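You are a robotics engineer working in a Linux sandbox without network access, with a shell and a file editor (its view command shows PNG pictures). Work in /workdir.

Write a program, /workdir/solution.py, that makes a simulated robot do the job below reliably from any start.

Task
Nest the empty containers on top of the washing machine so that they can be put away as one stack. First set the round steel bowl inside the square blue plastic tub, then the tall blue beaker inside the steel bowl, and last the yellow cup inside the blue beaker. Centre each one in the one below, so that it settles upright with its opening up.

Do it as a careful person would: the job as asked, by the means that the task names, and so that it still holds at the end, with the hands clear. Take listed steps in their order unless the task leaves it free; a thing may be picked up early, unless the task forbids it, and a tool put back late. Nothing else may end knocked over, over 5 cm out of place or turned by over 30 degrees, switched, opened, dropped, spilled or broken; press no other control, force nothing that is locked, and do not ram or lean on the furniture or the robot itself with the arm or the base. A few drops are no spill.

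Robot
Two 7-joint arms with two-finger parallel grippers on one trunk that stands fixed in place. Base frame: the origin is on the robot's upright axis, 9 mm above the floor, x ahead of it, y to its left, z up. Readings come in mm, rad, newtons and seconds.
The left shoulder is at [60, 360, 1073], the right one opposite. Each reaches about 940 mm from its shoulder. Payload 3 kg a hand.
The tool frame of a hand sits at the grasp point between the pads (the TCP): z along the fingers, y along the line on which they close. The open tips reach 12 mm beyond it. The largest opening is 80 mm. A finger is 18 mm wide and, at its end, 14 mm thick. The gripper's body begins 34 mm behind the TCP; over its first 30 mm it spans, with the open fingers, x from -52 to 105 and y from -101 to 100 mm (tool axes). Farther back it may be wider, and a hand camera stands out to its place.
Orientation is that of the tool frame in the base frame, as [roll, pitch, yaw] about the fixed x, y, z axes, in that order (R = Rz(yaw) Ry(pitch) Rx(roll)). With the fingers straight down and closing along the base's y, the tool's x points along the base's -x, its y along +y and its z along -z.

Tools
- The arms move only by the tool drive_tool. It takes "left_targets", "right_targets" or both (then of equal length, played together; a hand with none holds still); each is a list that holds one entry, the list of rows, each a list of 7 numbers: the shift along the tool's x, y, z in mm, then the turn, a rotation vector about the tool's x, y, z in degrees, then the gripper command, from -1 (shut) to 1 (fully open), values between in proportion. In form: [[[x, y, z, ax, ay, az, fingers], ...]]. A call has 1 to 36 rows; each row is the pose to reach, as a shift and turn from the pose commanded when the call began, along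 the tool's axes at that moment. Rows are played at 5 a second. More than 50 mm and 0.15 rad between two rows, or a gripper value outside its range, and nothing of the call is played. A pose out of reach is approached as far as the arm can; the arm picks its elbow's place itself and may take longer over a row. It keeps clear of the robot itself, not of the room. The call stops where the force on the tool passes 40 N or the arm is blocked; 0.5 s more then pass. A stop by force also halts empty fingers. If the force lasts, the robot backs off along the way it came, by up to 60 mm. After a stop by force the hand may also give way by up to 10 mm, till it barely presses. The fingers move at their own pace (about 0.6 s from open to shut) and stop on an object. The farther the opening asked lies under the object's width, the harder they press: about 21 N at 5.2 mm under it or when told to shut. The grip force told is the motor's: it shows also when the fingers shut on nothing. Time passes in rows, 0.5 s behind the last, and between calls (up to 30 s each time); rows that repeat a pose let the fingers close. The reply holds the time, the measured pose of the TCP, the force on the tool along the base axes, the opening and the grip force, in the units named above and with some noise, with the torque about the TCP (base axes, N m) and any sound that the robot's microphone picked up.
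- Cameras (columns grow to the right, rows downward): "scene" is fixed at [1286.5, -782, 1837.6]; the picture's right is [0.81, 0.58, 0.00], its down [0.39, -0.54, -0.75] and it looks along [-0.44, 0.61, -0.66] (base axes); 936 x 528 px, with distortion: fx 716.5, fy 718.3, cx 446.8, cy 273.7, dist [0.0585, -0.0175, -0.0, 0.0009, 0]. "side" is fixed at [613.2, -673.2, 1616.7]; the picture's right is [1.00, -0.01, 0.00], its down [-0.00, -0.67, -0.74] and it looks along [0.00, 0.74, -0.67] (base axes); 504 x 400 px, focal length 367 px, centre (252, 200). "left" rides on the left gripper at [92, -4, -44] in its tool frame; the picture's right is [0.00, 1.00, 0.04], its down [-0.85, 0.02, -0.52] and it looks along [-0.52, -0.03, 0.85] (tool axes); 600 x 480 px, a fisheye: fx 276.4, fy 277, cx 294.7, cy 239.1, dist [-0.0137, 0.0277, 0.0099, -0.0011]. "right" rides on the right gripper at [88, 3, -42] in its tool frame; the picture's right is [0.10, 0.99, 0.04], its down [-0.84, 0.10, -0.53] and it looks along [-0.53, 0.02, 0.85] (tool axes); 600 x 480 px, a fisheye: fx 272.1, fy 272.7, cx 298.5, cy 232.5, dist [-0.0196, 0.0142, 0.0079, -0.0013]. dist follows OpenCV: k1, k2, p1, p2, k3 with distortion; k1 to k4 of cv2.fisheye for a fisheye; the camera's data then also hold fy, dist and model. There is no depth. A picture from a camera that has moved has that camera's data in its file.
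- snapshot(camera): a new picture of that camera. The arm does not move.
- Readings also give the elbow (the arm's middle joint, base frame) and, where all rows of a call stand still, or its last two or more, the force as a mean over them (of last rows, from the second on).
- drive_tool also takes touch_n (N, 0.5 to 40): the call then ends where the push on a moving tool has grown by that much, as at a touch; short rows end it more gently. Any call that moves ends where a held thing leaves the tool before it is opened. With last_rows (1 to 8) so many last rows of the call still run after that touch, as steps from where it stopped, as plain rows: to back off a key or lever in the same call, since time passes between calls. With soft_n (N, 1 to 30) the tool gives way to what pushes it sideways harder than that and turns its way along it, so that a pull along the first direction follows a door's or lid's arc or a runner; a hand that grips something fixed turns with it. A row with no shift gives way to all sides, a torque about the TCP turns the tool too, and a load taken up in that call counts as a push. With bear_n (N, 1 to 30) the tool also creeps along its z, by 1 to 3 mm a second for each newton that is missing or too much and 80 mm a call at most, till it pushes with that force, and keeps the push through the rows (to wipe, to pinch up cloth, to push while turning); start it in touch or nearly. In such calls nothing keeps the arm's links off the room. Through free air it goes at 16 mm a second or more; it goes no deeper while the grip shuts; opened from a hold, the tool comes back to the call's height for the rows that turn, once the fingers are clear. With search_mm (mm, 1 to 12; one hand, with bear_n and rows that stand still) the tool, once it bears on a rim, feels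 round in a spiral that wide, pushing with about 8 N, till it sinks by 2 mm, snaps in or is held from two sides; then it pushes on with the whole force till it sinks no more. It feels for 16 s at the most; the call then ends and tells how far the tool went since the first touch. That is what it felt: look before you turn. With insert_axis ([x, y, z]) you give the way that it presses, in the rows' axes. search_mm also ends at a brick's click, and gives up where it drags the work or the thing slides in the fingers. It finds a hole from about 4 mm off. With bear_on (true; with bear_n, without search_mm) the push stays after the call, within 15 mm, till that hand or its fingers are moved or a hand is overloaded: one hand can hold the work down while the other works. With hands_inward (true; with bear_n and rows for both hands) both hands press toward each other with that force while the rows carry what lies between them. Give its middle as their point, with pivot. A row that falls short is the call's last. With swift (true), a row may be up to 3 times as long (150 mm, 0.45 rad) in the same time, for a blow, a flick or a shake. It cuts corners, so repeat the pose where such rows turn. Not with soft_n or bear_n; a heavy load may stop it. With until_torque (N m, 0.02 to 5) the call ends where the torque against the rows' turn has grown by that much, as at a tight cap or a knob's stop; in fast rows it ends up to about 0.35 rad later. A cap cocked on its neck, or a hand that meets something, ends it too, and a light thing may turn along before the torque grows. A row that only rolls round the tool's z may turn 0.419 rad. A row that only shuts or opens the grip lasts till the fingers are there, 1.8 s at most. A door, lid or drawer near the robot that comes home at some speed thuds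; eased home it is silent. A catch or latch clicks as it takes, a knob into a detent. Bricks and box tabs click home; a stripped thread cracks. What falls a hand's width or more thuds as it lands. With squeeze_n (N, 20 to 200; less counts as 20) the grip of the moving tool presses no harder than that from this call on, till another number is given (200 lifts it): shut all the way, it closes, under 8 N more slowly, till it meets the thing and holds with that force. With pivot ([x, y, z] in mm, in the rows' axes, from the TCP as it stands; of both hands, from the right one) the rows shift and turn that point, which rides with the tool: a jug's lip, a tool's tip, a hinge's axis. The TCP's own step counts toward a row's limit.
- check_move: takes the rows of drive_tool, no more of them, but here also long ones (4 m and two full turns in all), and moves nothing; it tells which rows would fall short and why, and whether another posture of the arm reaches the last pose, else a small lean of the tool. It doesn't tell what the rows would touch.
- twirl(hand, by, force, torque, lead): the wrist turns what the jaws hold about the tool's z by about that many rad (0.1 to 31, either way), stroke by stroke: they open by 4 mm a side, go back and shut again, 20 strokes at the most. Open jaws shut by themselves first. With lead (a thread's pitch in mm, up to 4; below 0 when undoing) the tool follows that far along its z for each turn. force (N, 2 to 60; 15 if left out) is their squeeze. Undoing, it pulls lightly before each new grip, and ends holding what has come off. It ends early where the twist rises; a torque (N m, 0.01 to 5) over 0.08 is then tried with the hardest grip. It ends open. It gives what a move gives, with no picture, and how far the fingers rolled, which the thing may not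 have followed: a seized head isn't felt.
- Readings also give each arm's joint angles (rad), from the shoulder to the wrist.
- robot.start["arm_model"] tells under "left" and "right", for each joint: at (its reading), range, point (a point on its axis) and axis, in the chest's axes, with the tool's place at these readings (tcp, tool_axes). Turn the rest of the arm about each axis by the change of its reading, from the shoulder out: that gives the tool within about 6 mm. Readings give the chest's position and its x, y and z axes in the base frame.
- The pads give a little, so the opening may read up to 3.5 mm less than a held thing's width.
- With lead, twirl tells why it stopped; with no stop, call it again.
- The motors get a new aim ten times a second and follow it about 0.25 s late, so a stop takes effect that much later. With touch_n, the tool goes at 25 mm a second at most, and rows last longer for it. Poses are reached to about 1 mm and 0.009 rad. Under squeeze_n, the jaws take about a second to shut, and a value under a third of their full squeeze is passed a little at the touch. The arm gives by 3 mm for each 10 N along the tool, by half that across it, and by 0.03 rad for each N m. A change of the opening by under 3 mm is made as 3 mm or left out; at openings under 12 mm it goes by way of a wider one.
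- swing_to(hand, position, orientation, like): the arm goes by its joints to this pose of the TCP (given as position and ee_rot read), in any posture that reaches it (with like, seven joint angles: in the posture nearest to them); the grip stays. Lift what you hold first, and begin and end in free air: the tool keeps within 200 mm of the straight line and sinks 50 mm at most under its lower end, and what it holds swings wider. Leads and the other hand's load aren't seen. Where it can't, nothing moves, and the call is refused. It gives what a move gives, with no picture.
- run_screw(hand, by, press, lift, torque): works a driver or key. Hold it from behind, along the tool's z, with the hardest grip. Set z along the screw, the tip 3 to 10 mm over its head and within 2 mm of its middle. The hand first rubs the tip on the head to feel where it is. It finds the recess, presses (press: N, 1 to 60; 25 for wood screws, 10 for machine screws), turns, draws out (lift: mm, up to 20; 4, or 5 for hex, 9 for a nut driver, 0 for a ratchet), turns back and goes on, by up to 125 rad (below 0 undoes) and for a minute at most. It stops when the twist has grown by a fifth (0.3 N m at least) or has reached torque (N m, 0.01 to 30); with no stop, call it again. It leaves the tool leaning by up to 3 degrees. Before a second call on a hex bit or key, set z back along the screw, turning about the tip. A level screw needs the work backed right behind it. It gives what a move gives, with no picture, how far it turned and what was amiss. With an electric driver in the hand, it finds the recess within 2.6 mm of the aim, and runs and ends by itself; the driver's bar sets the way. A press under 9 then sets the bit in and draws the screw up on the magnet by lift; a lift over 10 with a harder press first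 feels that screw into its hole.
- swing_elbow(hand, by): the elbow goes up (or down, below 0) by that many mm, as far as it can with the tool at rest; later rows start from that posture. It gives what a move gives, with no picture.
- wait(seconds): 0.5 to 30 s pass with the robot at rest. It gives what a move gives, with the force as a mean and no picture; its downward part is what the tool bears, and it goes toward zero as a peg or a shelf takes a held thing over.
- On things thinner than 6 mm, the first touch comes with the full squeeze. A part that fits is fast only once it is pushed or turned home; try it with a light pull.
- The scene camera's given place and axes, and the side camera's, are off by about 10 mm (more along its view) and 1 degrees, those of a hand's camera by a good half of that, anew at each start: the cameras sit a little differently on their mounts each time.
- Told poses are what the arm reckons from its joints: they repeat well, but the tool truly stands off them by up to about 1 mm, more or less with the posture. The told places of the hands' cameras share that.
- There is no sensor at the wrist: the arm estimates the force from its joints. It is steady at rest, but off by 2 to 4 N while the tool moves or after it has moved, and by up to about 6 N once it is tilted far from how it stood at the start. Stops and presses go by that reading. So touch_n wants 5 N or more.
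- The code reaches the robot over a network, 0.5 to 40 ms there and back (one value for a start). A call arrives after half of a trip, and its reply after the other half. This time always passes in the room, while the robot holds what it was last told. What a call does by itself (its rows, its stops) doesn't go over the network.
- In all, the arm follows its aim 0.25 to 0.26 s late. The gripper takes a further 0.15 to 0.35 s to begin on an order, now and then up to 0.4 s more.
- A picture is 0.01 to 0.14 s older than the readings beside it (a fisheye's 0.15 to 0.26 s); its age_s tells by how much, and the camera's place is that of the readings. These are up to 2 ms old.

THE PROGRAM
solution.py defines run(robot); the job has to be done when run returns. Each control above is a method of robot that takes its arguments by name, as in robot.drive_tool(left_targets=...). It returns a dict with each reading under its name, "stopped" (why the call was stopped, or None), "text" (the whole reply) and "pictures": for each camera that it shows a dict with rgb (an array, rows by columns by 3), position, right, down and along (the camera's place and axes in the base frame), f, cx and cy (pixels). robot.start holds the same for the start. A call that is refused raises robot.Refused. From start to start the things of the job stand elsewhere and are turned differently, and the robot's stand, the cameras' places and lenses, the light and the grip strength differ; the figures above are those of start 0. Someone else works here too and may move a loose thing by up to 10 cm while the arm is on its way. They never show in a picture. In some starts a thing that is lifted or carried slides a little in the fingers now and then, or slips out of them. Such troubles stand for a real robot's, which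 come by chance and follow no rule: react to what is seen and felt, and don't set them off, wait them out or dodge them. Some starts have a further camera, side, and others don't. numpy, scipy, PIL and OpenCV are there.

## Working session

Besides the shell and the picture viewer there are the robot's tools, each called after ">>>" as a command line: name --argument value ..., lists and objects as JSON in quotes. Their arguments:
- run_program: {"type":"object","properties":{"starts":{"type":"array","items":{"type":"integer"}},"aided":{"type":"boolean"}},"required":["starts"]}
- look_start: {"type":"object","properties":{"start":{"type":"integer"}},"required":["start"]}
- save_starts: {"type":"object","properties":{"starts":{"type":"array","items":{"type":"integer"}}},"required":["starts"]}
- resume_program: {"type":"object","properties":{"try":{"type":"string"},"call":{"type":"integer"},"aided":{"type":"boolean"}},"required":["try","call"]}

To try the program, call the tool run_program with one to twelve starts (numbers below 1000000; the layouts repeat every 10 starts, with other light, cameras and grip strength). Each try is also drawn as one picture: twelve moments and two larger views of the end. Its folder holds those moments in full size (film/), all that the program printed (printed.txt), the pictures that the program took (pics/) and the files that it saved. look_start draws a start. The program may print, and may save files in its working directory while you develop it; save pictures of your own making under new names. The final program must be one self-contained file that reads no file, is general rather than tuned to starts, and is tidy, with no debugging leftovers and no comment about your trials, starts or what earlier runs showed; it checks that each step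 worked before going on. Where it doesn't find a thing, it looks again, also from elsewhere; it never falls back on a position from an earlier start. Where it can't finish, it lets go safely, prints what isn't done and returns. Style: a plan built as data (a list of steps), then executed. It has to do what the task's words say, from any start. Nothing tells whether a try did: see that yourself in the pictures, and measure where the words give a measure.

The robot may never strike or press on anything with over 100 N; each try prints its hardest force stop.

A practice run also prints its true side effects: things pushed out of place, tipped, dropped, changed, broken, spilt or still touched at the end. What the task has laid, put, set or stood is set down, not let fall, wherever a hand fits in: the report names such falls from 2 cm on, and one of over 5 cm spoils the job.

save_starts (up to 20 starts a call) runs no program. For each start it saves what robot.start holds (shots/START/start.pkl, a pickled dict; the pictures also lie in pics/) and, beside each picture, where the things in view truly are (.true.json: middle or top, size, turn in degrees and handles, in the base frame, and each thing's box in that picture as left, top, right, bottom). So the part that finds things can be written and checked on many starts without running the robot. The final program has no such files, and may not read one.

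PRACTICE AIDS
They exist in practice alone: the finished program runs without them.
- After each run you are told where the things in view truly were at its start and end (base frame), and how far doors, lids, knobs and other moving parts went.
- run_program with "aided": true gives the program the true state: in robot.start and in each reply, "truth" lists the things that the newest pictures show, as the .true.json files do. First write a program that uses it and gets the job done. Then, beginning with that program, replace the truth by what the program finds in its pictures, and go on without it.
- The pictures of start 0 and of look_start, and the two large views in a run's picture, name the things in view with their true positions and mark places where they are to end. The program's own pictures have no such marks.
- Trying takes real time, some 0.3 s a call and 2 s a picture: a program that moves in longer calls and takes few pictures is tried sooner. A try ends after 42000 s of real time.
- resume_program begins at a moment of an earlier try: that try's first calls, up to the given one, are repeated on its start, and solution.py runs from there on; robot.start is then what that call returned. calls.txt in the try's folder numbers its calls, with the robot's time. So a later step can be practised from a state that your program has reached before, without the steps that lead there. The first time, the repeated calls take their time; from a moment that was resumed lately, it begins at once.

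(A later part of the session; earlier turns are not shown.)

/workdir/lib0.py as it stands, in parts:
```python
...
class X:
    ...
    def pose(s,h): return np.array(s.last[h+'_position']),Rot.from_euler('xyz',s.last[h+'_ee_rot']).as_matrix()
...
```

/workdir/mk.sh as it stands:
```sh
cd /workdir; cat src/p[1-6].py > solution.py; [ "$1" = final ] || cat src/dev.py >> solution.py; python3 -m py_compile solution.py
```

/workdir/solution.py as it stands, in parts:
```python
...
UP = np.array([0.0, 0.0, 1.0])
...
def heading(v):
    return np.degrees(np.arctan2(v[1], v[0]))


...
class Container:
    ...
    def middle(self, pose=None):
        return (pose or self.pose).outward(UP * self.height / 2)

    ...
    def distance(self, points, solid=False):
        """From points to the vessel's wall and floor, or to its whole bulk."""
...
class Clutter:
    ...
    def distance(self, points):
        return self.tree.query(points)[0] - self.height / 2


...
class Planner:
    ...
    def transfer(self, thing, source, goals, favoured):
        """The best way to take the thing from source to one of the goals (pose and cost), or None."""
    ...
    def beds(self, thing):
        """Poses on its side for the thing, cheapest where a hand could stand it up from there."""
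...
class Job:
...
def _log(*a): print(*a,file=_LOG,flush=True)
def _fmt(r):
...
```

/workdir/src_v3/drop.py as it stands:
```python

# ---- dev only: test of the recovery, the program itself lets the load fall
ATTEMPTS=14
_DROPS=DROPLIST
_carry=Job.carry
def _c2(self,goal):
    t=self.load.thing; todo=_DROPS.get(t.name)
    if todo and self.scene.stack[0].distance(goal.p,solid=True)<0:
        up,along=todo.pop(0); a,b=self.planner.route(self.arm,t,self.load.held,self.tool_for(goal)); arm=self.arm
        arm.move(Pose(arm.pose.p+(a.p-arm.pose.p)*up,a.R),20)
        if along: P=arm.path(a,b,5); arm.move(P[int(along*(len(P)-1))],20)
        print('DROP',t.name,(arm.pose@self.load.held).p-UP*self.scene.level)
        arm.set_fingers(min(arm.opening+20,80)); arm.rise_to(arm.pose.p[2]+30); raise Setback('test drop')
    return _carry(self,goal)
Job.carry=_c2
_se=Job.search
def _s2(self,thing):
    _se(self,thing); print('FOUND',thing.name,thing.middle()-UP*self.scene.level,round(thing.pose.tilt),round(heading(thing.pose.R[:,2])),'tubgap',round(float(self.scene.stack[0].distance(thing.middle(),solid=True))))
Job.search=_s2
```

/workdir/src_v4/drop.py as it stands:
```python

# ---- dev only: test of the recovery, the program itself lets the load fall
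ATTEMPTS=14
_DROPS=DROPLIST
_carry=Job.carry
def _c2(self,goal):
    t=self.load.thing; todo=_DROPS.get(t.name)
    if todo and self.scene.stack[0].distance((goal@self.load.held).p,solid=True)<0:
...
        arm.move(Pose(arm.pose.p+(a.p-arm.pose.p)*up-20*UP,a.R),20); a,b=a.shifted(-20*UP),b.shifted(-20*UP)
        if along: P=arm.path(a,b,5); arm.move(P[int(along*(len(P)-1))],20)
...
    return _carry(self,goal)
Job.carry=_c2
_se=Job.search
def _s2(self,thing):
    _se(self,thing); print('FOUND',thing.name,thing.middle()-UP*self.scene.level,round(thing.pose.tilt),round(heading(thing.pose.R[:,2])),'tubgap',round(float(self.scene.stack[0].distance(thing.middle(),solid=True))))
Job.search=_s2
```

```bash
cd /workdir && cat src/p3.py src/p4.py
```

```text
# ---------------------------------------------------------------------- arms

class Setback(Exception):
    """A step did not go as planned; it may be tried again."""


def tool_axes(yaw, pitch=0.0, roll=0.0):
    """Fingers down with the camera looking toward yaw; pitch leans them that way."""
    return turn("z", yaw) @ turn("x", roll) @ turn("y", -pitch) @ np.diag([-1.0, 1.0, -1.0])


def swing(a, b):
    """The shortest turn that takes the unit vector a to b."""
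    axis = np.cross(a, b)
    return unit(axis) * np.degrees(np.arctan2(np.linalg.norm(axis), a @ b))


def square_to(axis, v):
    """The direction at right angles to axis that is nearest to v."""
    return unit(v - axis * (axis @ v) / (axis @ axis))


class Arm:
    def __init__(self, robot, hand):
        self.robot, self.hand = robot, hand
        model = robot.start["arm_model"][hand]
        joints = np.array(model["point"])
        self.shoulder = joints[0] + robot.start["chest position"]
        self.span = np.linalg.norm(joints[3] - joints[1]) + np.linalg.norm(joints[4] - joints[3])
        wrist = np.array(model["tool_axes"]) @ (model["tcp"] - joints[5])
        self.wrist_offset, self.hand_length = np.hypot(*wrist[:2]), wrist[2]
        self.twist_range = np.sort(np.degrees(model["range"][6]) * np.sign(model["axis"][6][2]))
        self.read(robot.start)
        self.order = self.opening
        aside = self.bearing(self.pose.p) + 25 * np.sign(self.shoulder[1])
        self.rest = Pose(self.shoulder + 370 * toward(aside) + 90 * UP, tool_axes(aside))

    def read(self, reply):
        axes = Rotation.from_euler("xyz", reply[self.hand + "_ee_rot"]).as_matrix()
        self.pose = Pose(reply[self.hand + "_position"], axes)
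        self.opening = reply[self.hand + "_gripper_width"]
        self.force = np.array(reply[self.hand + "_force"])

    def bearing(self, point):
        return heading(point - self.shoulder)

    def attitude(self, pose):
        """The wrist's twist from the arm's bearing, and the tool's lean."""
        lean = swing(-UP, pose.R[:, 2])
        middle = self.twist_range.mean()
        yaw = heading(-turn_by(-lean) @ pose.R[:, 0])
        return wrapped(yaw - self.bearing(pose.p) - middle) + middle, lean

    def spare_reach(self, pose):
        """How far the arm is from being stretched, or folded up, at a pose."""
        axis = pose.R[:, 2]
        way = pose.p - self.hand_length * axis - self.shoulder
        length = np.hypot(way @ axis, np.linalg.norm(np.cross(way, axis)) - self.wrist_offset)
        return min(self.span - length, length - 0.27 * self.span)

    def joints_at(self, pose):
        """Where the back of the hand, the wrist and the raised elbow would be."""
        axis = pose.R[:, 2]
        back = wrist = pose.p - self.hand_length * axis
        for _ in range(2):
            way = wrist - self.shoulder
            rise = np.sqrt(max(self.span ** 2 - way @ way, 0)) / 2
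            elbow = self.shoulder + 0.44 * way + rise * square_to(way, UP)
            wrist = back + self.wrist_offset * square_to(axis, elbow - back)
        return back, wrist, elbow

    def path(self, begin, goal, speed):
        """Tool poses on a straight way, with the wrist turning within its range."""
        (twist0, lean0), (twist1, lean1) = self.attitude(begin), self.attitude(goal)
        yaw0, yaw1 = twist0 + self.bearing(begin.p), twist1 + self.bearing(goal.p)
        angle = abs(yaw1 - yaw0) + np.linalg.norm(lean1 - lean0)
        count = int(1.3 * max(np.linalg.norm(goal.p - begin.p) / speed, angle / 7)) + 1
        even = np.arange(1, count + 1) / count
        return [Pose(begin.p + s * (goal.p - begin.p),
                     turn_by(lean0 + s * (lean1 - lean0)) @ tool_axes(yaw0 + s * (yaw1 - yaw0)))
                for s in even - 0.3 * np.sin(2 * np.pi * even) / (2 * np.pi)]

    def drive(self, rows, **options):
        fingers = float(np.clip(self.order / 40 - 1, -1, 1))
        rows = [[float(v) for v in row] + [fingers] for row in rows]
        try:
            reply = self.robot.drive_tool(**{self.hand + "_targets": [rows]}, **options)
        except self.robot.Refused as refusal:
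            raise Setback(f"a move was refused: {refusal}") from refusal
        self.read(reply)
        return reply["stopped"]

    def glide(self, goal, speed, **options):
        """Straight to goal at up to speed mm a row; tells why it stopped, if it did."""
        path = [*self.path(self.pose, goal, speed), goal, goal]
        for part in np.array_split(path, (len(path) + 23) // 24):
            steps = [self.pose.inverse() @ pose for pose in part]
            stopped = self.drive([[*s.p, *turn_of(s.R)] for s in steps], **options)
            if stopped:
                return stopped
            if np.linalg.norm(self.pose.p - part[-1].p) > 8:
                raise Setback(f"the {self.hand} arm fell short")
        return None

    def move(self, goal, speed=40):
        stopped = self.glide(goal, speed)
        if stopped:
            raise Setback(stopped)

    def feel(self, goal, speed=4):
        """Slowly to goal; True if it touched something on the way."""
        stopped = self.glide(goal, speed, touch_n=6)
        if stopped and "force" not in stopped:
            raise Setback(stopped)
        return bool(stopped)

    def rise_to(self, z, speed=30):
        if z > self.pose.p[2] + 1:
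            self.move(self.pose.shifted(UP * (z - self.pose.p[2])), speed)

    def set_fingers(self, opening):
        self.order = opening
        self.drive(np.zeros((2, 6)))


# --------------------------------------------------------------------- scene

SEEN = 0.5  # least share of a contour that must lie on edges
UPRIGHT = 6  # greatest tilt that counts as upright
LYING = 88  # tilt of a tapered vessel on its side


class Scene:
    """What is known of the machine's top, the containers and the cameras."""

    def __init__(self):
        self.things = containers()
        self.top = Container("machine top", [(-1, 8), (0, 8)], 0, 0, core=(288, 275))
        self.level = MACHINE_HEIGHT
        self.clutter = Clutter()
        self.mount_errors = {}
        self.stack = [self.things["tub"]]

    def others(self, *these):
        return [t for t in self.things.values() if t not in these and t.pose is not None]

    def over_edge(self, points):
        """How far points lie outside the machine's top; below 0 inside."""
        return (np.abs(self.top.pose.inward(points)[..., :2]) - self.top.core - self.top.radii[-1]).max(-1)

    def under(self, point):
        return np.array([*point[:2], self.level])

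    def room(self, thing, spots):
        """How much room the thing would have around it, standing on these spots."""
        return np.minimum(gap(spots + 50 * UP, self.others(thing)) - thing.radius,
                          self.clutter.distance(spots + 10 * UP) - thing.radii[0])

    def vacant(self, thing, spots, others):
        """Where the thing could stand on the machine."""
        free = spots[..., 0] > 100 if self.top.pose is None else self.over_edge(spots) < 10
        for other in others:
            free &= other.distance(spots + 40 * UP, solid=True) > 0.5 * thing.radii[-1]
        return free

    def survey(self, views):
        """Rough places of everything; returns the name of what is not found."""
        for thing in (self.top, *self.things.values()):
            thing.pose = None
        around, reach = np.array([500.0, 0.0, self.level]), 1100
        for thing in self.things.values():
            others = self.others(thing)
            pose, score = scan(views, thing, around, reach, loose=2,
                               allowed=lambda s: self.vacant(thing, s, others) & (s[..., 0] < 1100))[0]
            if score < 0.25:
                return thing.name
            thing.pose, around, reach = pose, self.stack[0].pose.p if others else pose.p, 550
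        return None if self.find_top(views) else self.top.name

    def find_top(self, views):
        feet = np.array([self.under(t.pose.p) for t in self.others()])
        pose, score = scan(views, self.top, feet.mean(0), 250, loose=1,
                           allowed=lambda s: (np.linalg.norm(s[..., None, :] - feet, axis=-1) < 400).all(-1))[0]
        if score > 0.3:
            self.top.pose = pose
        return score > 0.3

    def find_clutter(self, views):
        """Spots on the machine that are coloured in every picture that shows them."""
        spots = self.top.pose.outward(level_grid(280, 7) + UP * Clutter.height / 2)
        spots = spots[(self.over_edge(spots) < -25) & (gap(spots, self.others()) > 14)]
        shown, coloured = np.zeros((2, len(views), len(spots)), bool)
        for i, view in enumerate(views):
            pixels = view.project(spots)
            shown[i], tint = view.in_frame(pixels), np.diff(sample(view.soft, pixels))
            if shown[i].any():
                coloured[i] = shown[i] & (np.linalg.norm(tint - np.median(tint[shown[i]], axis=0), axis=1) > 0.2)
        likely = coloured.sum(0) > 1
        shown = shown[:, likely] & ~np.array([view.hidden(spots[likely], self.others(), 5) for view in views])
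        self.clutter = Clutter(spots[likely][(coloured[:, likely] >= shown).all(0) & (shown.sum(0) > 1)])

    def match(self, view, thing, pose, reach, rise=0.5):
        """The thing's pose near the given one in a picture, and its agreement."""
        others, step = self.others(thing), max(reach / 8, 1.5)
        shifts = level_grid(reach, step)
        scores = likeness(view, thing, pose, shifts, step + 1, others)
        if scores.max() < 0.2:
            return pose, 0.0
        return fit([view], thing, pose.shifted(shifts[scores.argmax()]), sliding(thing, pose, rise), others)

    def calibrate(self, camera, views):
        """From one hand camera's views at several turns of the wrist: how it sits
        on its mount, the machine's height and the containers' places and sizes."""
        things = [t for t in self.others() if t.pose.tilt < UPRIGHT]

        def enough(sightings):
            return any(sum(s.thing is t for s in sightings) >= len(views) - 1 for t in things)

        sightings = []
        for view, thing in itertools.product(views, things):
            pose, share = self.match(view, thing, thing.pose, 36, rise=10)
            if share > SEEN:
                sightings.append(sight(view, thing, pose, 2.5, self.others(thing)))
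        if not enough(sightings):
            return False
        level, before = self.level, [(t.pose, t.scale) for t in things]
        size = 0.002 if self.mount_errors else 0.005

        def apply(x):
            self.level = level + x[6]
            for view in views:
                view.correct(x[:6])
            for thing, (pose, scale), v in zip(things, before, x[7:].reshape(-1, 6)):
                thing.pose = pose.nudged(np.array([v[0], v[1], x[6], 0, 0, v[2] * (not thing.is_round)]), pose.p)
                thing.scale = scale + (v[[3, 3, 5]] if thing.is_round else v[3:])

        def residuals(x):
            apply(x)
            return np.concatenate([misses(s, s.thing.pose) for s in sightings])

        spreads = np.array([6, 6, 6, 0.6, 0.6, 0.6, 10] + [20, 20, 10, size, size, size] * len(things))
        x = robust_solve(residuals, spreads, np.zeros(len(spreads)), (40, 20, 10, 5, 3, 2))
        for reach in (3, 2.5):
            apply(x)
            sightings = [sight(v, t, t.pose, reach, self.others(t)) for v, t in itertools.product(views, things)]
            sightings = [s for s in sightings if agreement(s, s.thing.pose) > 0.4]
            if not enough(sightings):
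                apply(0 * x)
                return False
            x = robust_solve(residuals, spreads, x, (2, 1.5))
        apply(x)
        self.mount_errors[camera] = x[:6]
        return True

    def follow(self, view, thing, slack=0.0):
        """Update where a thing is, if that is over slack from where it was."""
        riders = self.stack[self.stack.index(thing) + 1:] if thing in self.stack else []
        pose, share = self.match(view, thing, thing.pose, 12)
        if share < 0.65 and thing.pose.tilt < UPRIGHT:
            others = self.others(thing, *riders)
            rough, _ = scan([view], thing, self.under(thing.pose.p), 130,
                            lambda s: self.vacant(thing, s, others), others=others)[0]
            pose, share = max((pose, share), self.match(view, thing, rough, 12), key=merit)
        if share < SEEN:
            return False
        if np.abs(pose.outward(thing.skin()) - thing.pose.outward(thing.skin())).max() > slack:
            for rider in riders:
                rider.pose = rider.pose.shifted(pose.p - thing.pose.p)
            thing.pose = pose
        return True

    def follow_stack(self, view):
        """Update the tub's place, and that of what is nested uppermost in it."""
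        if not self.follow(view, self.stack[0], slack=5):
            return False
        inner = self.stack[-1]
        if inner is not self.stack[0]:
            pose, share = fit([view], inner, inner.pose, sliding(inner, inner.pose), self.others(inner), (4, 2.5))
            if share > SEEN and apart(pose.p, inner.pose.p) < 4:
                inner.pose = inner.pose.shifted((pose.p - inner.pose.p) * (0.3 if inner.hue is None else 0.8))
        return True

    def sunken(self, views, thing):
        """The upright pose to which a released thing has sunk, and its agreement."""
        poses = [Pose(thing.pose.p - depth * UP) for depth in range(0, 31, 5)]
        return max((fit(views, thing, p, sliding(thing, p, 3), self.others(thing)) for p in poses), key=merit)

    def search(self, views, thing, least=SEEN):
        """Update a thing's pose, however it lies on the machine or the stack; False if not seen."""
        others, tub = self.others(thing), self.stack[0]
        flat = [thing.resting(0), thing.resting(180)] + [thing.resting(LYING, a) for a in range(0, 360, 20)]
        askew = [thing.resting(0)] + [thing.resting(t, a) for t in range(24, 130, 24) for a in range(0, 360, 30)]
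        on_machine = [(self.top.pose.p, 370, lambda s: self.vacant(thing, s, others), flat)]
        summit = max(t.mouth()[2] for t in self.stack) - self.level
        on_stack = [(tub.pose.p + z * UP, 110, lambda s: tub.distance(s, solid=True) < 40, askew)
                    for z in np.linspace(8, summit, round(summit / 17))]
        best = False, thing.pose, thing.in_tub
        for thing.in_tub, places in ((False, on_machine), (True, on_stack)):
            guesses = [pose for place in places for pose, _ in scan(views, thing, *place)[:10]]
            pose, share = settle(views, thing, guesses, others)
            if pose.tilt < UPRIGHT:
                pose = Pose(thing.middle(pose) - UP * thing.height / 2)
            if share > least and thing.lowest(pose) > self.level - 6:
                least, best = share, (True, pose, thing.in_tub)
                if share > 0.75:
                    break
        found, thing.pose, thing.in_tub = best
        return found

    def check_uppermost(self, views):
        """Update the pose of what was nested last, in case it has been knocked."""
        for thing in self.stack[1:][-1:]:
            pose, share = fit(views, thing, thing.pose, sliding(thing, thing.pose), self.others(thing))
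            if share > SEEN:
                thing.pose = pose
            else:
                self.search(views, thing, max(SEEN, share + 0.15))

    def seat(self, thing, outer):
        """The pose in which the thing would rest in the middle of outer."""
        z = outer.floor
        if thing.wedges_in(outer):
            z = outer.height - 0.68 * thing.height
        return Pose(outer.pose.outward(UP * z))

    def is_nested(self, thing, outer, slack=9):
        seat = self.seat(thing, outer)
        return thing.pose.tilt < UPRIGHT and apart(thing.pose.p, seat.p) < slack and thing.pose.p[2] < seat.p[2] + 8
```

```bash
cd /workdir && cat src/p5.py; cat src/dev.py
```

```text
# ------------------------------------------------------------------ planning

Grip = namedtuple("Grip", "pose take tip width approach release cost")
Transfer = namedtuple("Transfer", "cost arm grip pick_turn goal")
CARRY_HEIGHT = Clutter.height + 4  # a load goes low, so that a fall does little harm
SLIDE = 20  # how far a load may sink in the fingers and still be held


def grips(thing):
    """Ways to hold a container, in its own frame: across it, under the rim or (if
    it has toppled) lower down, or by its wall where it is too wide for the jaws. The
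    wall may be taken aslant, for a longer reach, so that the jaws tilt it (take); it
    lands on its foot's far edge (tip), which leaves the outer finger more room."""
    plain = Pose(0 * UP)
    if 2 * thing.radius < 76:
        for pitch in (0, 8, 16, 22, 33, 42, 65, 90, 115, 138, -10, -20, -30, -42, -55, -65, -74, -90, -115, -138):
            z = np.interp(abs(pitch), (16, 40, 74, 106), (0.83 * thing.height, *[thing.height - 12] * 2, 12))
            pose = Pose(z * UP, tool_axes(0, pitch))
            off_palm = max(-pose.inward(thing.surface())[:, 2].min() - 29.5, 0)
            yield Grip(pose @ Pose(-off_palm * UP), plain, plain, 2 * thing.radius_at(z), 80, 80,
                       min((pitch / 20) ** 2, 4 + abs(pitch) / 20))
        return
    z = thing.height - 6
    slope = np.degrees(np.arctan2(thing.radius - thing.radius_at(z - 13), 20))
    leans = (0, 0), (12, 0), (-12, 0), (0, 10), (0, 18), (0, 26)
    for side, (pitch, slant) in itertools.product((1, -1), leans):
        at = np.array([0, side * (thing.radius_at(z) - 2.5), z])
        take = plain.nudged(np.array([0, 0, 0, -side * slant, 0, 0]), at)
        tip = plain.nudged(np.array([0, 0, 0, 4 * side, 0, 0]), np.array([0, -side * thing.radii[0], 0]))
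        yield Grip(Pose(at, tool_axes(0, pitch, -side * slope)), take, tip, 5.0, 18 if thing.in_tub else 40, 18,
                   (pitch / 12) ** 2 + slant / 2)


def spun(pose, angle):
    """A round container's pose with a chosen turn about its axis."""
    return Pose(pose.p, turn_by(swing(UP, pose.R[:, 2])) @ turn("z", angle))


def drawn_back(tool, by):
    """A tool pose moved as nearly upward as the open jaws allow."""
    return tool.shifted(by * square_to(tool.R[:, 1], UP))


def lack(value, wanted, measure):
    """A cost that grows as value falls below what is wanted."""
    return (np.maximum(wanted - value, 0) / measure) ** 2


def finger_points(opening):
    return np.vstack([block(*box) for box in finger_boxes(opening)])


class Planner:
    """Chooses the hands, grips and ways that have the most room to spare."""

    def __init__(self, scene, arms):
        self.scene, self.arms = scene, arms
        self.body = np.vstack([block(*box, step=14) for box in HAND_BOXES + CAMERA_BOXES])

    def past_far_edges(self, points):
        """How far points pass the machine's far edges, where wall and counter are."""
        top = self.scene.top
        robot, half = top.pose.inward(np.zeros(3))[:2], top.core + top.radii[-1]
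        q = top.pose.inward(points)[:, :2]
        return (np.where(np.abs(robot) > half, -np.sign(robot) * q, np.abs(q)) - half).max()

    def cost(self, arm, tool, fingers, obstacles):
        """How awkward a tool pose is; infinite if out of reach or in collision."""
        spare = min(arm.spare_reach(tool), arm.spare_reach(tool.shifted(110 * UP)))
        if spare < 6 or tool.R[2, 2] > -0.25 or abs(tool.R[2, 1]) > 0.7:
            return np.inf
        back, wrist, elbow = arm.joints_at(tool)
        forearm, axis = unit(wrist - elbow), tool.R[:, 2]
        down = square_to(forearm, -UP)
        bend = axis @ down + 0.8 * abs(axis @ np.cross(forearm, down))
        twist, _ = arm.attitude(tool)
        twists = twist, twist + wrapped(heading((wrist - back) @ tool.R) - twist)
        twist_left = min(min(twists) - arm.twist_range[0], arm.twist_range[1] - max(twists))
        if bend < 0.2 or twist_left < 18:
            return np.inf
        level, body = self.scene.level, tool.outward(self.body)
        past = self.past_far_edges(body)
        low = np.vstack([body[body[:, 2] < level + 150], tool.outward(fingers)])
        links = np.array([back - 30 * axis, wrist, wrist - 70 * forearm])
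        room = min([min(o.distance(low).min(), o.distance(links).min() - 70) for o in obstacles]
                   + [low[:, 2].min() - level, links[:, 2].min() - 70 - level])
        if past > 50 or room < 3:
            return np.inf
        return (lack(spare, 50, 18) + lack(twist_left, 45, 20) + 0.5 * (twist / 90) ** 2
                + lack(bend, 0.45, 0.15) + lack(-past, 10, 22) + lack(room, 20, 6))

    def best_turn(self, arm, thing, pose, grip, placing):
        """The cost of a grip and its best turn about the thing's axis."""
        hold = (grip.tip if placing else grip.take) @ grip.pose
        openings = [grip.release] if placing else [grip.approach, grip.width]
        fingers = np.vstack([finger_points(opening) for opening in openings])
        obstacles = [*self.scene.others(thing), self.scene.clutter]

        def cost(angle):
            return self.cost(arm, spun(pose, angle) @ hold, fingers, obstacles), angle

        least, angle = min(map(cost, range(0, 360, 8)))
        return min(map(cost, range(angle - 6, angle + 7, 2))) if least < np.inf else (least, angle)

    def transfer(self, thing, source, goals, favoured):
        """The best way to take the thing from source to one of the goals (pose and cost), or None."""
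        ways = []
        for arm, grip in itertools.product(self.arms, grips(thing)):
            pick, pick_turn = self.best_turn(arm, thing, source, grip, False)
            for goal, cost in goals if pick < np.inf else ():
                cost += grip.cost + pick + self.best_turn(arm, thing, goal, grip, True)[0]
                ways.append(Transfer(cost + 0.5 * (arm is not favoured), arm, grip, pick_turn, goal))
        return min((w for w in ways if w.cost < np.inf), key=lambda w: w.cost, default=None)

    def risk(self, thing, spots):
        """What it would cost to drop the thing on these spots: least well within reach,
        far from the machine's edges and from the clutter, and a little way off the tub."""
        scene = self.scene
        spare = np.max([arm.span + 180 - np.linalg.norm(spots - arm.shoulder, axis=1) for arm in self.arms], axis=0)
        return (lack(-scene.over_edge(spots), 260, 35) + lack(spare, 180, 35)
                + lack(scene.clutter.distance(spots), 150, 35)
                + ((gap(spots, scene.stack) - thing.radius - 45) / 35) ** 2)

    def safe_spots(self, thing, room=18):
        """Free places for the thing, as pose and cost."""
        spots = self.scene.top.pose.outward(level_grid(240, 12))
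        costs = self.risk(thing, spots) + np.linalg.norm(spots - thing.middle(), axis=1) / 250
        costs[self.scene.room(thing, spots) < room] = np.inf
        chosen = []
        while len(chosen) < 20 and costs.min() < np.inf:
            spot = spots[costs.argmin()]
            chosen.append((Pose(spot), costs.min()))
            costs[np.linalg.norm(spots - spot, axis=1) < 20 + 3 * len(chosen)] = np.inf
        return chosen

    def beds(self, thing):
        """Poses on its side for the thing, cheapest where a hand could stand it up from there."""
        beds = []
        for (spot, cost), yaw in itertools.product(self.safe_spots(thing, 45)[:8], range(0, 360, 45)):
            bed = thing.resting(LYING, yaw).shifted(spot.p)
            onward = self.transfer(thing, bed, [(spot, 0)], None)
            distance = min(apart(spot.p, arm.shoulder) for arm in self.arms)
            beds.append((bed, cost + (onward.cost if onward else distance / 5)))
        return beds

    def shove(self, thing):
        """An arm and two tool poses, between which the shut fingers would push
        a thing that lies on the machine lengthwise into the open; or None."""
        scene, fingers = self.scene, finger_points(0)
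        obstacles, here = [*scene.others(thing), scene.clutter], scene.under(thing.middle())
        best, least = None, np.inf
        for arm, end, yaw, length in itertools.product(self.arms, (0, 180), range(0, 360, 90), range(60, 200, 30)):
            way = toward(heading(thing.pose.R[:, 2]) + end)
            begin = Pose(here - way * (thing.height / 2 + 30) + 43 * UP, tool_axes(heading(way) + yaw))
            shifts = np.linspace(0 * way, length * way, 8)
            spots = here + shifts - 12 * way
            if scene.room(thing, spots)[-1] > 36 and scene.clutter.distance(spots + 45 * way)[2:].min() > 25:
                cost = (max(self.cost(arm, begin.shifted(s), fingers, obstacles) for s in shifts)
                        + self.risk(thing, spots)[-1])
                if cost < least and scene.over_edge(spots[-1]) < -80:
                    best, least = (arm, begin, begin.shifted(shifts[-1])), cost
        return best

    def stopovers(self, arm, thing):
        """Tool poses that take the held thing round everything to a safe spot."""
        here = self.scene.under(thing.middle())
        spots = self.scene.top.pose.outward(level_grid(265, 12))
        spots = np.array([here] + [spot for spot in spots[self.scene.room(thing, spots) > 23]
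                                   if arm.spare_reach(arm.pose.shifted(spot - here + 100 * UP)) > 15])
        tree = cKDTree(spots)
        lengths, before = dijkstra(tree.sparse_distance_matrix(tree, 40), indices=0, return_predecessors=True)
        way = [np.argmin(self.risk(thing, spots) + lengths / 40)]
        while way[0]:
            way.insert(0, before[way[0]])
        corners = cv2.approxPolyDP(np.float32(spots[way, :2] - here[:2]), 11, False)[1:, 0]
        return [arm.pose.shifted(np.r_[corner, 0]) for corner in corners]

    def route(self, arm, thing, held, tool):
        """The lowest pair of poses, over the hand and over tool, between which the
        hand and its load pass everything, even if the load slides in the fingers."""
        scene, load = self.scene, held.outward(thing.surface())
        points = np.vstack([load, finger_points(arm.opening), self.body])
        for z in scene.level + np.arange(CARRY_HEIGHT, 200, 4):
            ends = [t.shifted(UP * (z - thing.lowest(t @ held))) for t in (arm.pose, tool)]
            poses = [ends[0], *arm.path(*ends, 20)]
            swept = np.vstack([pose.outward(points) for pose in poses])
            slid = np.vstack([pose.outward(load) for pose in poses]) - SLIDE * UP
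            if (swept[:, 2].min() > scene.level + Clutter.height
                    and gap(np.vstack([swept[swept[:, 2] < z + 130], slid]), scene.others(thing)).min() > 9):
                break
        return ends



# ---- dev only
import pickle as _pk, time as _tm
np.set_printoptions(precision=1,suppress=True,linewidth=200)
_LOG=open('log.txt','w'); _N=[0]; _J=[None]
def _log(*a): print(*a,file=_LOG,flush=True)
def _fmt(r):
    if isinstance(r,Pose): return f'P{r.p} tilt {r.tilt:.1f}'
    if isinstance(r,Container): return r.name
    if isinstance(r,Arm): return r.hand
    if isinstance(r,Grip): return f'grip{r.pose.R[:,2].round(2).tolist()}'
    if isinstance(r,View): return f'v{r.n}'
    if isinstance(r,float): return f'{r:.2f}'
    if isinstance(r,(tuple,list)): return '('+', '.join(_fmt(v) for v in r)+')'
    return str(r) if isinstance(r,(str,int,bool,np.bool_,np.ndarray,type(None))) else '.'
def _wrap(o,n,k=9):
    f=o[n] if isinstance(o,dict) else getattr(o,n)
    def g(*a,**kw):
        t=_tm.process_time(); r=f(*a,**kw); _log('  ',n,_fmt(a[:k]),'->',_fmt(r[0] if n=='scan' else r),f'{_tm.process_time()-t:.1f}s'); return r
    if isinstance(o,dict): o[n]=g
    else: setattr(o,n,g)
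for _o,_n,_k in ((globals(),'fit',3),(globals(),'scan',4),(Job,'choose_way',2),(Planner,'shove',2),(Scene,'search',3),(Scene,'is_nested',3),(Planner,'stopovers',0),(Planner,'route',0),(Scene,'sunken',3)): _wrap(_o,_n,_k)
_view=Job.view
def _v(self,camera,picture=None):
    _J[0]=self
    picture=picture or self.robot.snapshot(camera=camera)['pictures'][camera]
    v=_view(self,camera,picture); _N[0]+=1; v.n=_N[0]; sc=self.scene
    P=lambda p:None if p is None else (p.p,p.R)
    _pk.dump(dict(cam=camera,pic=picture,tool=P(v.tool),opening=v.opening,mount=sc.mount_errors.get(camera),level=sc.level,top=P(sc.top.pose),stack=[t.name for t in sc.stack],things={k:(P(t.pose),t.scale) for k,t in sc.things.items()}),open(f'w{v.n:03d}.pkl','wb'))
    _log('VIEW',v.n,camera); return v
Job.view=_v
_cal=Scene.calibrate
def _c(self,camera,views):
    r=_cal(self,camera,views); _log('CAL',camera,r,[v.n for v in views],np.round(self.mount_errors.get(camera,0),2).tolist(),round(self.level,1),{k:(t.pose.p.round(1).tolist(),t.scale.round(3).tolist()) for k,t in self.things.items() if t.pose}); return r
Scene.calibrate=_c
_cl=Job.check_load
def _cl2(self):
    a=self.load.held; v=_cl(self); b=self.load.held; _log('HOLD',self.load.thing.name,f'v{v.n}',b.p-a.p,swing(a.R[:,2],b.R[:,2])); return v
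Job.check_load=_cl2
_drv=Arm.drive; _rd=Arm.read
def _r(self,reply): _rd(self,reply); self.reply=reply
def _d(self,rows,**o):
    s=_drv(self,rows,**o); tw,le=self.attitude(self.pose)
    snd=[l for l in self.reply['text'].split('\n') if 'sound' in l or 'heard' in l]
    _log(f"t{self.reply['t']:.1f} {self.hand} n{len(rows)} {o or ''} at {self.pose.p} tw {tw:.0f} lean {np.linalg.norm(le):.0f} w {self.opening} F {self.force}",(s or '')[:110],*snd); return s
Arm.drive=_d; Arm.read=_r
_print=print
def print(*a,**k):
    _print(*a,**k)
    if 'file' not in k: _print('PRINT',*a,file=_LOG,flush=True)
```

```bash
cd /workdir && grep -n -B6 -A14 "PRINT" runs/019_start30/log.txt | grep -v " fit \| scan " | cut -c1-220; echo ------; grep -n -B14 -A3 "PRINT" runs/019_start28/log.txt | grep -v " fit \| scan " | cut -c1-220; echo -----; grep -H "shove" runs/01[6-9]*/log.txt | cut -c1-200
```

```text
395-VIEW 36 right
397-t205.0 right n2  at [531.8  26.1 904.7] tw 1 lean 8 w 57.6 F [ 0.4  1.5 -0.2] 
398-   stopovers () -> (P[730.6  91.9 904.7] tilt 172.0) 0.0s
399-   route () -> (P[531.8  26.1 933.2] tilt 172.0, P[730.6  91.9 933.2] tilt 172.0) 0.0s
400-t206.2 right n4  at [532.   25.6 933.6] tw 1 lean 8 w 35.5 F [ 1.3  0.5 -2.7] stopped in row 4 (right hand): the held thing left the tool; the commanded pose is now the measured one
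401:PRINT cup: stopped in row 4 (right hand): the held thing left the tool; the commanded pose is now the measured one
402-t207.1 right n2  at [532.1  25.6 933.5] tw 1 lean 8 w 0.0 F [ 0.4 -0.5 -2.1] 
403-t208.8 right n6  at [ 531.6   25.6 1015.6] tw 1 lean 8 w 0.0 F [-1.7 -0.9 -1.6] 
404-t210.3 right n2  at [ 531.6   25.6 1015.6] tw 1 lean 8 w 79.9 F [-1.5 -0.8 -1.7] 
405-t214.8 right n20  at [ 615.7   44.1 1081.3] tw -72 lean 12 w 79.9 F [-0.5 -1.1 -1.1] 
406-VIEW 37 right
407-t219.0 right n18  at [ 613.5   13.8 1081.3] tw 0 lean 12 w 79.9 F [-1.2  0.9  1. ] 
408-VIEW 38 right
409-t224.0 right n22  at [ 652.9    5.8 1080.8] tw 92 lean 12 w 79.9 F [-1.   0.5  0. ] 
410-VIEW 39 right
------
136-HOLD bowl v15 [ 0.3 -4.6 13. ] [2.4 0.2 0.1]
137-t95.8 right n12 {'touch_n': 6} at [ 784.1 -101.9  908.6] tw -30 lean 16 w 2.0 F [ 0.2 -0.6  1. ] stopped in row 10 (right hand): the force on the tool changed by as much as was asked; the commanded pose now 
138-t97.1 right n2  at [ 784.1 -101.9  908.6] tw -30 lean 16 w 18.2 F [ 0.  -0.2  0.3] 
139-t98.8 right n6  at [ 782.3 -108.2  932.6] tw -29 lean 16 w 18.2 F [-0.5 -0.4 -0.3] 
140-t100.3 right n5  at [ 782.7 -108.4  992.5] tw -29 lean 16 w 18.2 F [-0.9  0.4  0.5] 
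141:PRINT bowl: it has slid in the fingers
142-t101.6 right n4  at [ 782.5 -108.5 1022.2] tw -29 lean 16 w 18.2 F [0.3 0.7 0.2] 
143-t103.5 right n2  at [ 782.5 -108.5 1022.1] tw -29 lean 16 w 79.9 F [0.3 0.7 0.3] 
144-t106.2 right n11  at [ 688.    -1.9 1086.7] tw -72 lean 12 w 79.9 F [-0.9  0.5  0. ] 
-----
runs/017_start9/log.txt:   shove (., cup) -> None 0.0s
runs/017_start9/log.txt:   shove (., cup) -> None 0.0s
runs/017_start9/log.txt:   shove (., cup) -> None 0.0s
runs/017_start9/log.txt:   shove (., cup) -> None 0.0s
runs/017_start9/log.txt:   shove (., cup) -> None 0.0s
runs/017_start9/log.txt:   shove (., cup) -> None 0.0s
runs/017_start9/log.txt:   shove (., cup) -> None 0.0s
runs/017_start9/log.txt:   shove (., cup) -> None 0.0s
runs/017_start9/log.txt:   shove (., cup) -> None 0.0s
runs/017_start9/log.txt:   shove (., cup) -> None 0.0s
runs/017_start9/log.txt:   shove (., cup) -> None 0.0s
runs/018_start2/log.txt:   shove (., beaker) -> None 0.0s
runs/018_start2/log.txt:   shove (., beaker) -> None 0.0s
runs/018_start2/log.txt:   shove (., beaker) -> None 0.0s
runs/018_start2/log.txt:   shove (., beaker) -> None 0.0s
runs/018_start2/log.txt:   shove (., beaker) -> None 0.0s
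runs/018_start2/log.txt:   shove (., beaker) -> None 0.0s
runs/018_start2/log.txt:   shove (., beaker) -> None 0.1s
runs/018_start2/log.txt:   shove (., beaker) -> None 0.0s
runs/018_start2/log.txt:   shove (., beaker) -> None 0.0s
runs/018_start2/log.txt:   shove (., beaker) -> None 0.0s
runs/018_start2/log.txt:   shove (., beaker) -> None 0.0s
runs/018_start2/log.txt:   shove (., beaker) -> None 0.0s
runs/018_start2/log.txt:   shove (., beaker) -> None 0.0s
runs/018_start2/log.txt:   shove (., beaker) -> None 0.0s
runs/018_start2/log.txt:   shove (., beaker) -> None 0.0s
```

```bash
cd /workdir && grep -H "DROP\|FOUND\|PRINT" runs/018_start2/log.txt runs/017_start1/log.txt | cut -c1-200; cat src/drop.py; cat mkd.sh
```

```text
runs/018_start2/log.txt:PRINT DROP bowl [782.8 -24.4  82.8]
runs/018_start2/log.txt:PRINT bowl: test
runs/018_start2/log.txt:PRINT FOUND bowl [773.1  -0.3  32. ] 0 0 tubgap -32
runs/018_start2/log.txt:PRINT DROP beaker [793.6 115.8  82. ]
runs/018_start2/log.txt:PRINT beaker: test
runs/018_start2/log.txt:PRINT FOUND beaker [935.3 121.3  28.4] 89 30 tubgap 135
runs/018_start2/log.txt:PRINT beaker: no hand could take it
runs/018_start2/log.txt:PRINT FOUND beaker [935.6 121.3  27.5] 88 31 tubgap 135
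runs/018_start2/log.txt:PRINT beaker: no hand could take it
runs/018_start2/log.txt:PRINT FOUND beaker [935.  121.5  28.6] 88 31 tubgap 135
runs/018_start2/log.txt:PRINT beaker: no hand could take it
runs/018_start2/log.txt:PRINT FOUND beaker [934.6 121.3  28.5] 89 31 tubgap 134
runs/018_start2/log.txt:PRINT beaker: no hand could take it
runs/018_start2/log.txt:PRINT FOUND beaker [934.6 121.4  28.5] 87 32 tubgap 134
runs/018_start2/log.txt:PRINT beaker: no hand could take it
runs/018_start2/log.txt:PRINT FOUND beaker [935.4 121.4  28.1] 88 31 tubgap 135
runs/018_start2/log.txt:PRINT beaker: no hand could take it
runs/018_start2/log.txt:PRINT FOUND beaker [935.1 121.5  28.5] 88 31 tubgap 135
runs/018_start2/log.txt:PRINT beaker: no hand could take it
runs/018_start2/log.txt:PRINT FOUND beaker [935.3 121.5  28.2] 88 31 tubgap 135
runs/018_start2/log.txt:PRINT beaker: no hand could take it
runs/018_start2/log.txt:PRINT FOUND beaker [935.  121.5  28.2] 88 31 tubgap 135
runs/018_start2/log.txt:PRINT beaker: no hand could take it
runs/018_start2/log.txt:PRINT FOUND beaker [935.1 121.8  28.6] 87 32 tubgap 135
runs/018_start2/log.txt:PRINT beaker: no hand could take it
runs/018_start2/log.txt:PRINT FOUND beaker [936.1 121.5  27.2] 88 31 tubgap 136
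runs/018_start2/log.txt:PRINT beaker: no hand could take it
runs/018_start2/log.txt:PRINT FOUND beaker [935.  121.4  28.2] 89 31 tubgap 135
runs/018_start2/log.txt:PRINT beaker: no hand could take it
runs/018_start2/log.txt:PRINT FOUND beaker [935.6 121.5  27.6] 88 31 tubgap 135
runs/018_start2/log.txt:PRINT beaker: no hand could take it
runs/018_start2/log.txt:PRINT FOUND beaker [935.1 121.3  28.3] 88 31 tubgap 135
runs/018_start2/log.txt:PRINT beaker: no hand could take it
runs/018_start2/log.txt:PRINT FOUND beaker [935.2 121.4  28. ] 88 31 tubgap 135
runs/018_start2/log.txt:PRINT beaker: no hand could take it
runs/018_start2/log.txt:PRINT FOUND beaker [935.3 121.6  28.2] 88 31 tubgap 135
runs/018_start2/log.txt:PRINT Giving up: the beaker would not settle in the bowl. Not done: [('nest', {'inner': 'beaker', 'outer': 'bowl'}), ('nest', {'inner': 'cup', 'outer': 'beaker'}), ('clear', {}
runs/017_start1/log.txt:PRINT DROP bowl [768.9 105.5  82.3]
runs/017_start1/log.txt:PRINT bowl: test
runs/017_start1/log.txt:PRINT FOUND bowl [747.5 153.4  32.4] 0 0 tubgap -33
runs/017_start1/log.txt:PRINT DROP beaker [771.4 300.4  82.5]
runs/017_start1/log.txt:PRINT beaker: test
runs/017_start1/log.txt:PRINT FOUND beaker [771.9 299.4  47.4] 0 0 tubgap 56
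runs/017_start1/log.txt:PRINT DROP beaker [767.9 283.7  82.2]
runs/017_start1/log.txt:PRINT beaker: test
runs/017_start1/log.txt:PRINT FOUND beaker [769.1 282.4  48. ] 0 0 tubgap 41
runs/017_start1/log.txt:PRINT DROP beaker [749.5 169.   82.4]
runs/017_start1/log.txt:PRINT beaker: test
runs/017_start1/log.txt:PRINT FOUND beaker [747.6 152.1  55.8] 0 0 tubgap -14
runs/017_start1/log.txt:PRINT DROP cup [593.8 197.5 115. ]
runs/017_start1/log.txt:PRINT cup: test
runs/017_start1/log.txt:PRINT FOUND cup [594.3 196.7  38.2] 0 0 tubgap 59
runs/017_start1/log.txt:PRINT DROP cup [620.1 189.9 114.3]
runs/017_start1/log.txt:PRINT cup: test
runs/017_start1/log.txt:PRINT FOUND cup [620.3 189.1  37.9] 0 0 tubgap 34
runs/017_start1/log.txt:PRINT DROP cup [699.4 165.9 113.2]
runs/017_start1/log.txt:PRINT cup: test
runs/017_start1/log.txt:PRINT FOUND cup [458.4 197.9  26.4] 86 -38 tubgap 181
runs/017_start1/log.txt:PRINT DROP cup [751.5 168.1 113.6]
runs/017_start1/log.txt:PRINT cup: test
runs/017_start1/log.txt:PRINT FOUND cup [744.  138.8 126.2] 37 -103 tubgap 57

# ---- dev only: test of the recovery, the program itself lets the load fall
ATTEMPTS=16
_DROPS=DROPLIST
_carry=Job.carry
def _c2(self,goal):
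    t=self.load.thing; todo=_DROPS.get(t.name)
    if todo and self.scene.stack[0].distance((goal@self.load.held).p,solid=True)<0:
        up,along=todo.pop(0); a,b=self.planner.route(self.arm,t,self.load.held,goal); arm=self.arm
        arm.move(Pose(arm.pose.p+(a.p-arm.pose.p)*up-20*UP,a.R),20); a,b=a.shifted(-20*UP),b.shifted(-20*UP)
        if along: P=arm.path(a,b,5); arm.move(P[int(along*(len(P)-1))],20)
        _log('PRINT DROP',t.name,(arm.pose@self.load.held).p-UP*self.scene.level)
        arm.set_fingers(min(arm.opening+20,80)); arm.rise_to(arm.pose.p[2]+30); raise Setback('test')
    return _carry(self,goal)
Job.carry=_c2
_se=Job.search
def _s2(self,thing):
    _se(self,thing); _log('PRINT FOUND',thing.name,thing.middle()-UP*self.scene.level,round(thing.pose.tilt),round(heading(thing.pose.R[:,2])),'tubgap',round(float(self.scene.stack[0].distance(thing.middle(),solid=True))))
Job.search=_s2

def print(*a,**k):
    if 'file' in k: _print(*a,**k)
    else:
        _print('PRINT',*a,file=_LOG,flush=True)
        if 'Giving' in a[0]: _print(a[0][:60])
cd /workdir; sh mk.sh; sed "s/DROPLIST/$1/" src/drop.py >> solution.py; python3 -m py_compile solution.py
```

```bash
cd /workdir && cp -r src src_v5 && cat > src/lay.py <<'EOF'

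# ---- dev only: force the lay-down and push branches
_state={'beaker':0,'cup':0}
_cw=Job.choose_way
def _cw2(self,thing,outer):
    s=_state.get(thing.name)
    if s==0 and thing.pose.tilt<25:
        w=self.planner.transfer(thing, thing.pose, self.planner.beds(thing), self.arm)
        _log('PRINT BED',thing.name,w and (thing.middle(w.goal),round(heading(w.goal.R[:,2])),w.arm.hand,_fmt(w.grip)))
        if w: return w
        _state[thing.name]=1
    elif s==0:
        _state[thing.name]=1
        return None
    return _cw(self,thing,outer)
Job.choose_way=_cw2
_se=Job.search
def _s2(self,thing):
    _se(self,thing); _log('PRINT FOUND',thing.name,thing.middle()-UP*self.scene.level,round(thing.pose.tilt),round(heading(thing.pose.R[:,2])),'tubgap',round(float(self.scene.stack[0].distance(thing.middle(),solid=True))))
Job.search=_s2
EOF
sh mk.sh; cat src/lay.py >> solution.py; python3 -m py_compile solution.py
```

```text
(no output)
```

>>> run_program --starts '[31,35,32]'

```text
start 31: the program ran to its end; ended at 577 s after 226 calls; force stops 0; side effects: none; picture: runs/020_start31/film.png
truly, at the start (base frame, mm): steel bowl middle [845.0, -31.0, 883.0], turned 71.0 degrees; dryer cup top [744.0, 154.0, 859.0], turned 50.0 degrees; tooth mug middle [771.0, 326.0, 902.0], turned 66.0 degrees; soda bowl top [845.0, -31.0, 859.0], turned 71.0 degrees; rinsing cup middle [552.0, 157.0, 892.0], turned -1.0 degrees; tooth mug top [771.0, 326.0, 860.0], turned 66.0 degrees
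truly, at the end (base frame, mm): steel bowl middle [746.0, 157.0, 887.0], turned 122.0 degrees; dryer cup top [744.0, 154.0, 859.0], turned 50.0 degrees; tooth mug middle [747.0, 157.0, 910.0], turned 37.0 degrees; soda bowl top [746.0, 157.0, 863.0], turned 122.0 degrees; rinsing cup middle [747.0, 157.0, 935.0], turned -77.0 degrees; tooth mug top [747.0, 157.0, 868.0], turned 37.0 degrees; basin tap lever middle [500.0, 804.0, 998.0], turned to -0.0 degrees (shut 0.0, open 22.0)
truly, parts that move: washing machine programme dial turns from 0 (shut) to 240 (open) degrees: -0 at the start, -0 to -0 on the way, -0 at the end; washing machine detergent drawer slides from 0 (shut) to 240 (open) mm: 0 at the start, 0 to 0 on the way, 0 at the end; basin tap lever turns from 0 (shut) to 22 (open) degrees: -0 at the start, -0 to -0 on the way, -0 at the end
beaker: no hand could take it
beaker: stopped in row 6 (left hand): the held thing left the tool; the commanded pose is now the measured one
cup: no hand could take it

start 35: the program ran to its end; ended at 549 s after 213 calls; force stops 0; side effects: none; picture: runs/020_start35/film.png
truly, at the start (base frame, mm): steel bowl middle [765.0, -159.0, 871.0], turned 30.0 degrees; dryer cup top [856.0, 134.0, 847.0], turned 12.0 degrees; tooth mug middle [686.0, 82.0, 890.0], turned -112.0 degrees; soda bowl top [765.0, -159.0, 847.0], turned 30.0 degrees; rinsing cup middle [568.0, 4.0, 880.0], turned 24.0 degrees; tooth mug top [686.0, 82.0, 848.0], turned -112.0 degrees; washing machine programme dial middle [598.0, -132.0, 755.0], turned to -0.0 degrees (shut 0.0, open 240.0)
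truly, at the end (base frame, mm): steel bowl middle [858.0, 132.0, 875.0], turned 42.0 degrees; dryer cup top [855.0, 134.0, 847.0], turned 12.0 degrees; tooth mug middle [859.0, 133.0, 898.0], turned -176.0 degrees; soda bowl top [858.0, 132.0, 851.0], turned 42.0 degrees; rinsing cup middle [859.0, 133.0, 923.0], turned 108.0 degrees; tooth mug top [859.0, 133.0, 856.0], turned -176.0 degrees; serum pump bottle middle [646.0, 642.0, 1317.0], turned -52.0 degrees; lip balm jar lid middle [600.0, 696.0, 1301.0], turned -53.0 degrees; toothpaste tube middle [689.0, 596.0, 1354.0], turned -49.0 degrees; serum pump bottle pump middle [643.0, 640.0, 1382.0], slid to -0.0 (shut 0.0, open 12.0); basin tap lever middle [635.0, 708.0, 986.0], turned to -0.0 degrees (shut 0.0, open 22.0); cough syrup bottle middle [494.0, 823.0, 1325.0], turned -30.0 degrees
truly, parts that move: washing machine programme dial turns from 0 (shut) to 240 (open) degrees: -0 at the start, -0 to -0 on the way, -0 at the end; washing machine detergent drawer slides from 0 (shut) to 240 (open) mm: 0 at the start, 0 to 0 on the way, 0 at the end; washer water valve turns from -90 (shut) to 0 (open) degrees: 0 at the start, 0 to 0 on the way, 0 at the end; washing machine start button slides from 0 (shut) to 3 (open) mm: -0 at the start, -0 to -0 on the way, -0 at the end; sensor soap dispenser power button slides from 0 (shut) to 3 (open) mm: -0 at the start, -0 to -0 on the way, -0 at the end; serum pump bottle pump slides from 0 (shut) to 12 (open) mm: -0 at the start, -0 to -0 on the way, -0 at the end; basin tap lever turns from 0 (shut) to 22 (open) degrees: -0 at the start, -0 to -0 on the way, -0 at the end
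beaker: no hand could take it
cup: no hand could take it

start 32: the program ran to its end; ended at 493 s after 195 calls; force stops 0; side effects: none; picture: runs/020_start32/film.png
truly, at the start (base frame, mm): steel bowl middle [905.0, -259.0, 873.0], turned 41.0 degrees; dryer cup top [760.0, 9.0, 849.0], turned -141.0 degrees; tooth mug middle [809.0, 260.0, 893.0], turned 37.0 degrees; soda bowl top [905.0, -259.0, 849.0], turned 41.0 degrees; rinsing cup middle [655.0, -72.0, 883.0], turned -130.0 degrees; tooth mug top [809.0, 260.0, 850.0], turned 37.0 degrees; toothpaste tube middle [700.0, 567.0, 1356.0], turned -48.0 degrees
truly, at the end (base frame, mm): steel bowl middle [763.0, 10.0, 877.0], turned 42.0 degrees; dryer cup top [760.0, 9.0, 849.0], turned -141.0 degrees; tooth mug middle [763.0, 8.0, 901.0], turned -3.0 degrees; soda bowl top [763.0, 10.0, 853.0], turned 42.0 degrees; rinsing cup middle [762.0, 8.0, 925.0], turned 108.0 degrees; tooth mug top [763.0, 8.0, 858.0], turned -3.0 degrees; toothpaste tube middle [700.0, 567.0, 1356.0], turned -48.0 degrees; basin tap lever middle [642.0, 678.0, 988.0], turned to -0.0 degrees (shut 0.0, open 22.0)
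truly, parts that move: basin tap lever turns from 0 (shut) to 22 (open) degrees: -0 at the start, -0 to -0 on the way, -0 at the end; washing machine programme dial turns from 0 (shut) to 240 (open) degrees: -0 at the start, -0 to -0 on the way, -0 at the end; washing machine detergent drawer slides from 0 (shut) to 240 (open) mm: 0 at the start, 0 to 0 on the way, 0 at the end; washing machine start button slides from 0 (shut) to 3 (open) mm: -0 at the start, -0 to -0 on the way, -0 at the end; sensor soap dispenser power button slides from 0 (shut) to 3 (open) mm: -0 at the start, -0 to -0 on the way, -0 at the end; washer water valve turns from -90 (shut) to 0 (open) degrees: 0 at the start, 0 to 0 on the way, 0 at the end
beaker: no hand could take it
cup: no hand could take it
```

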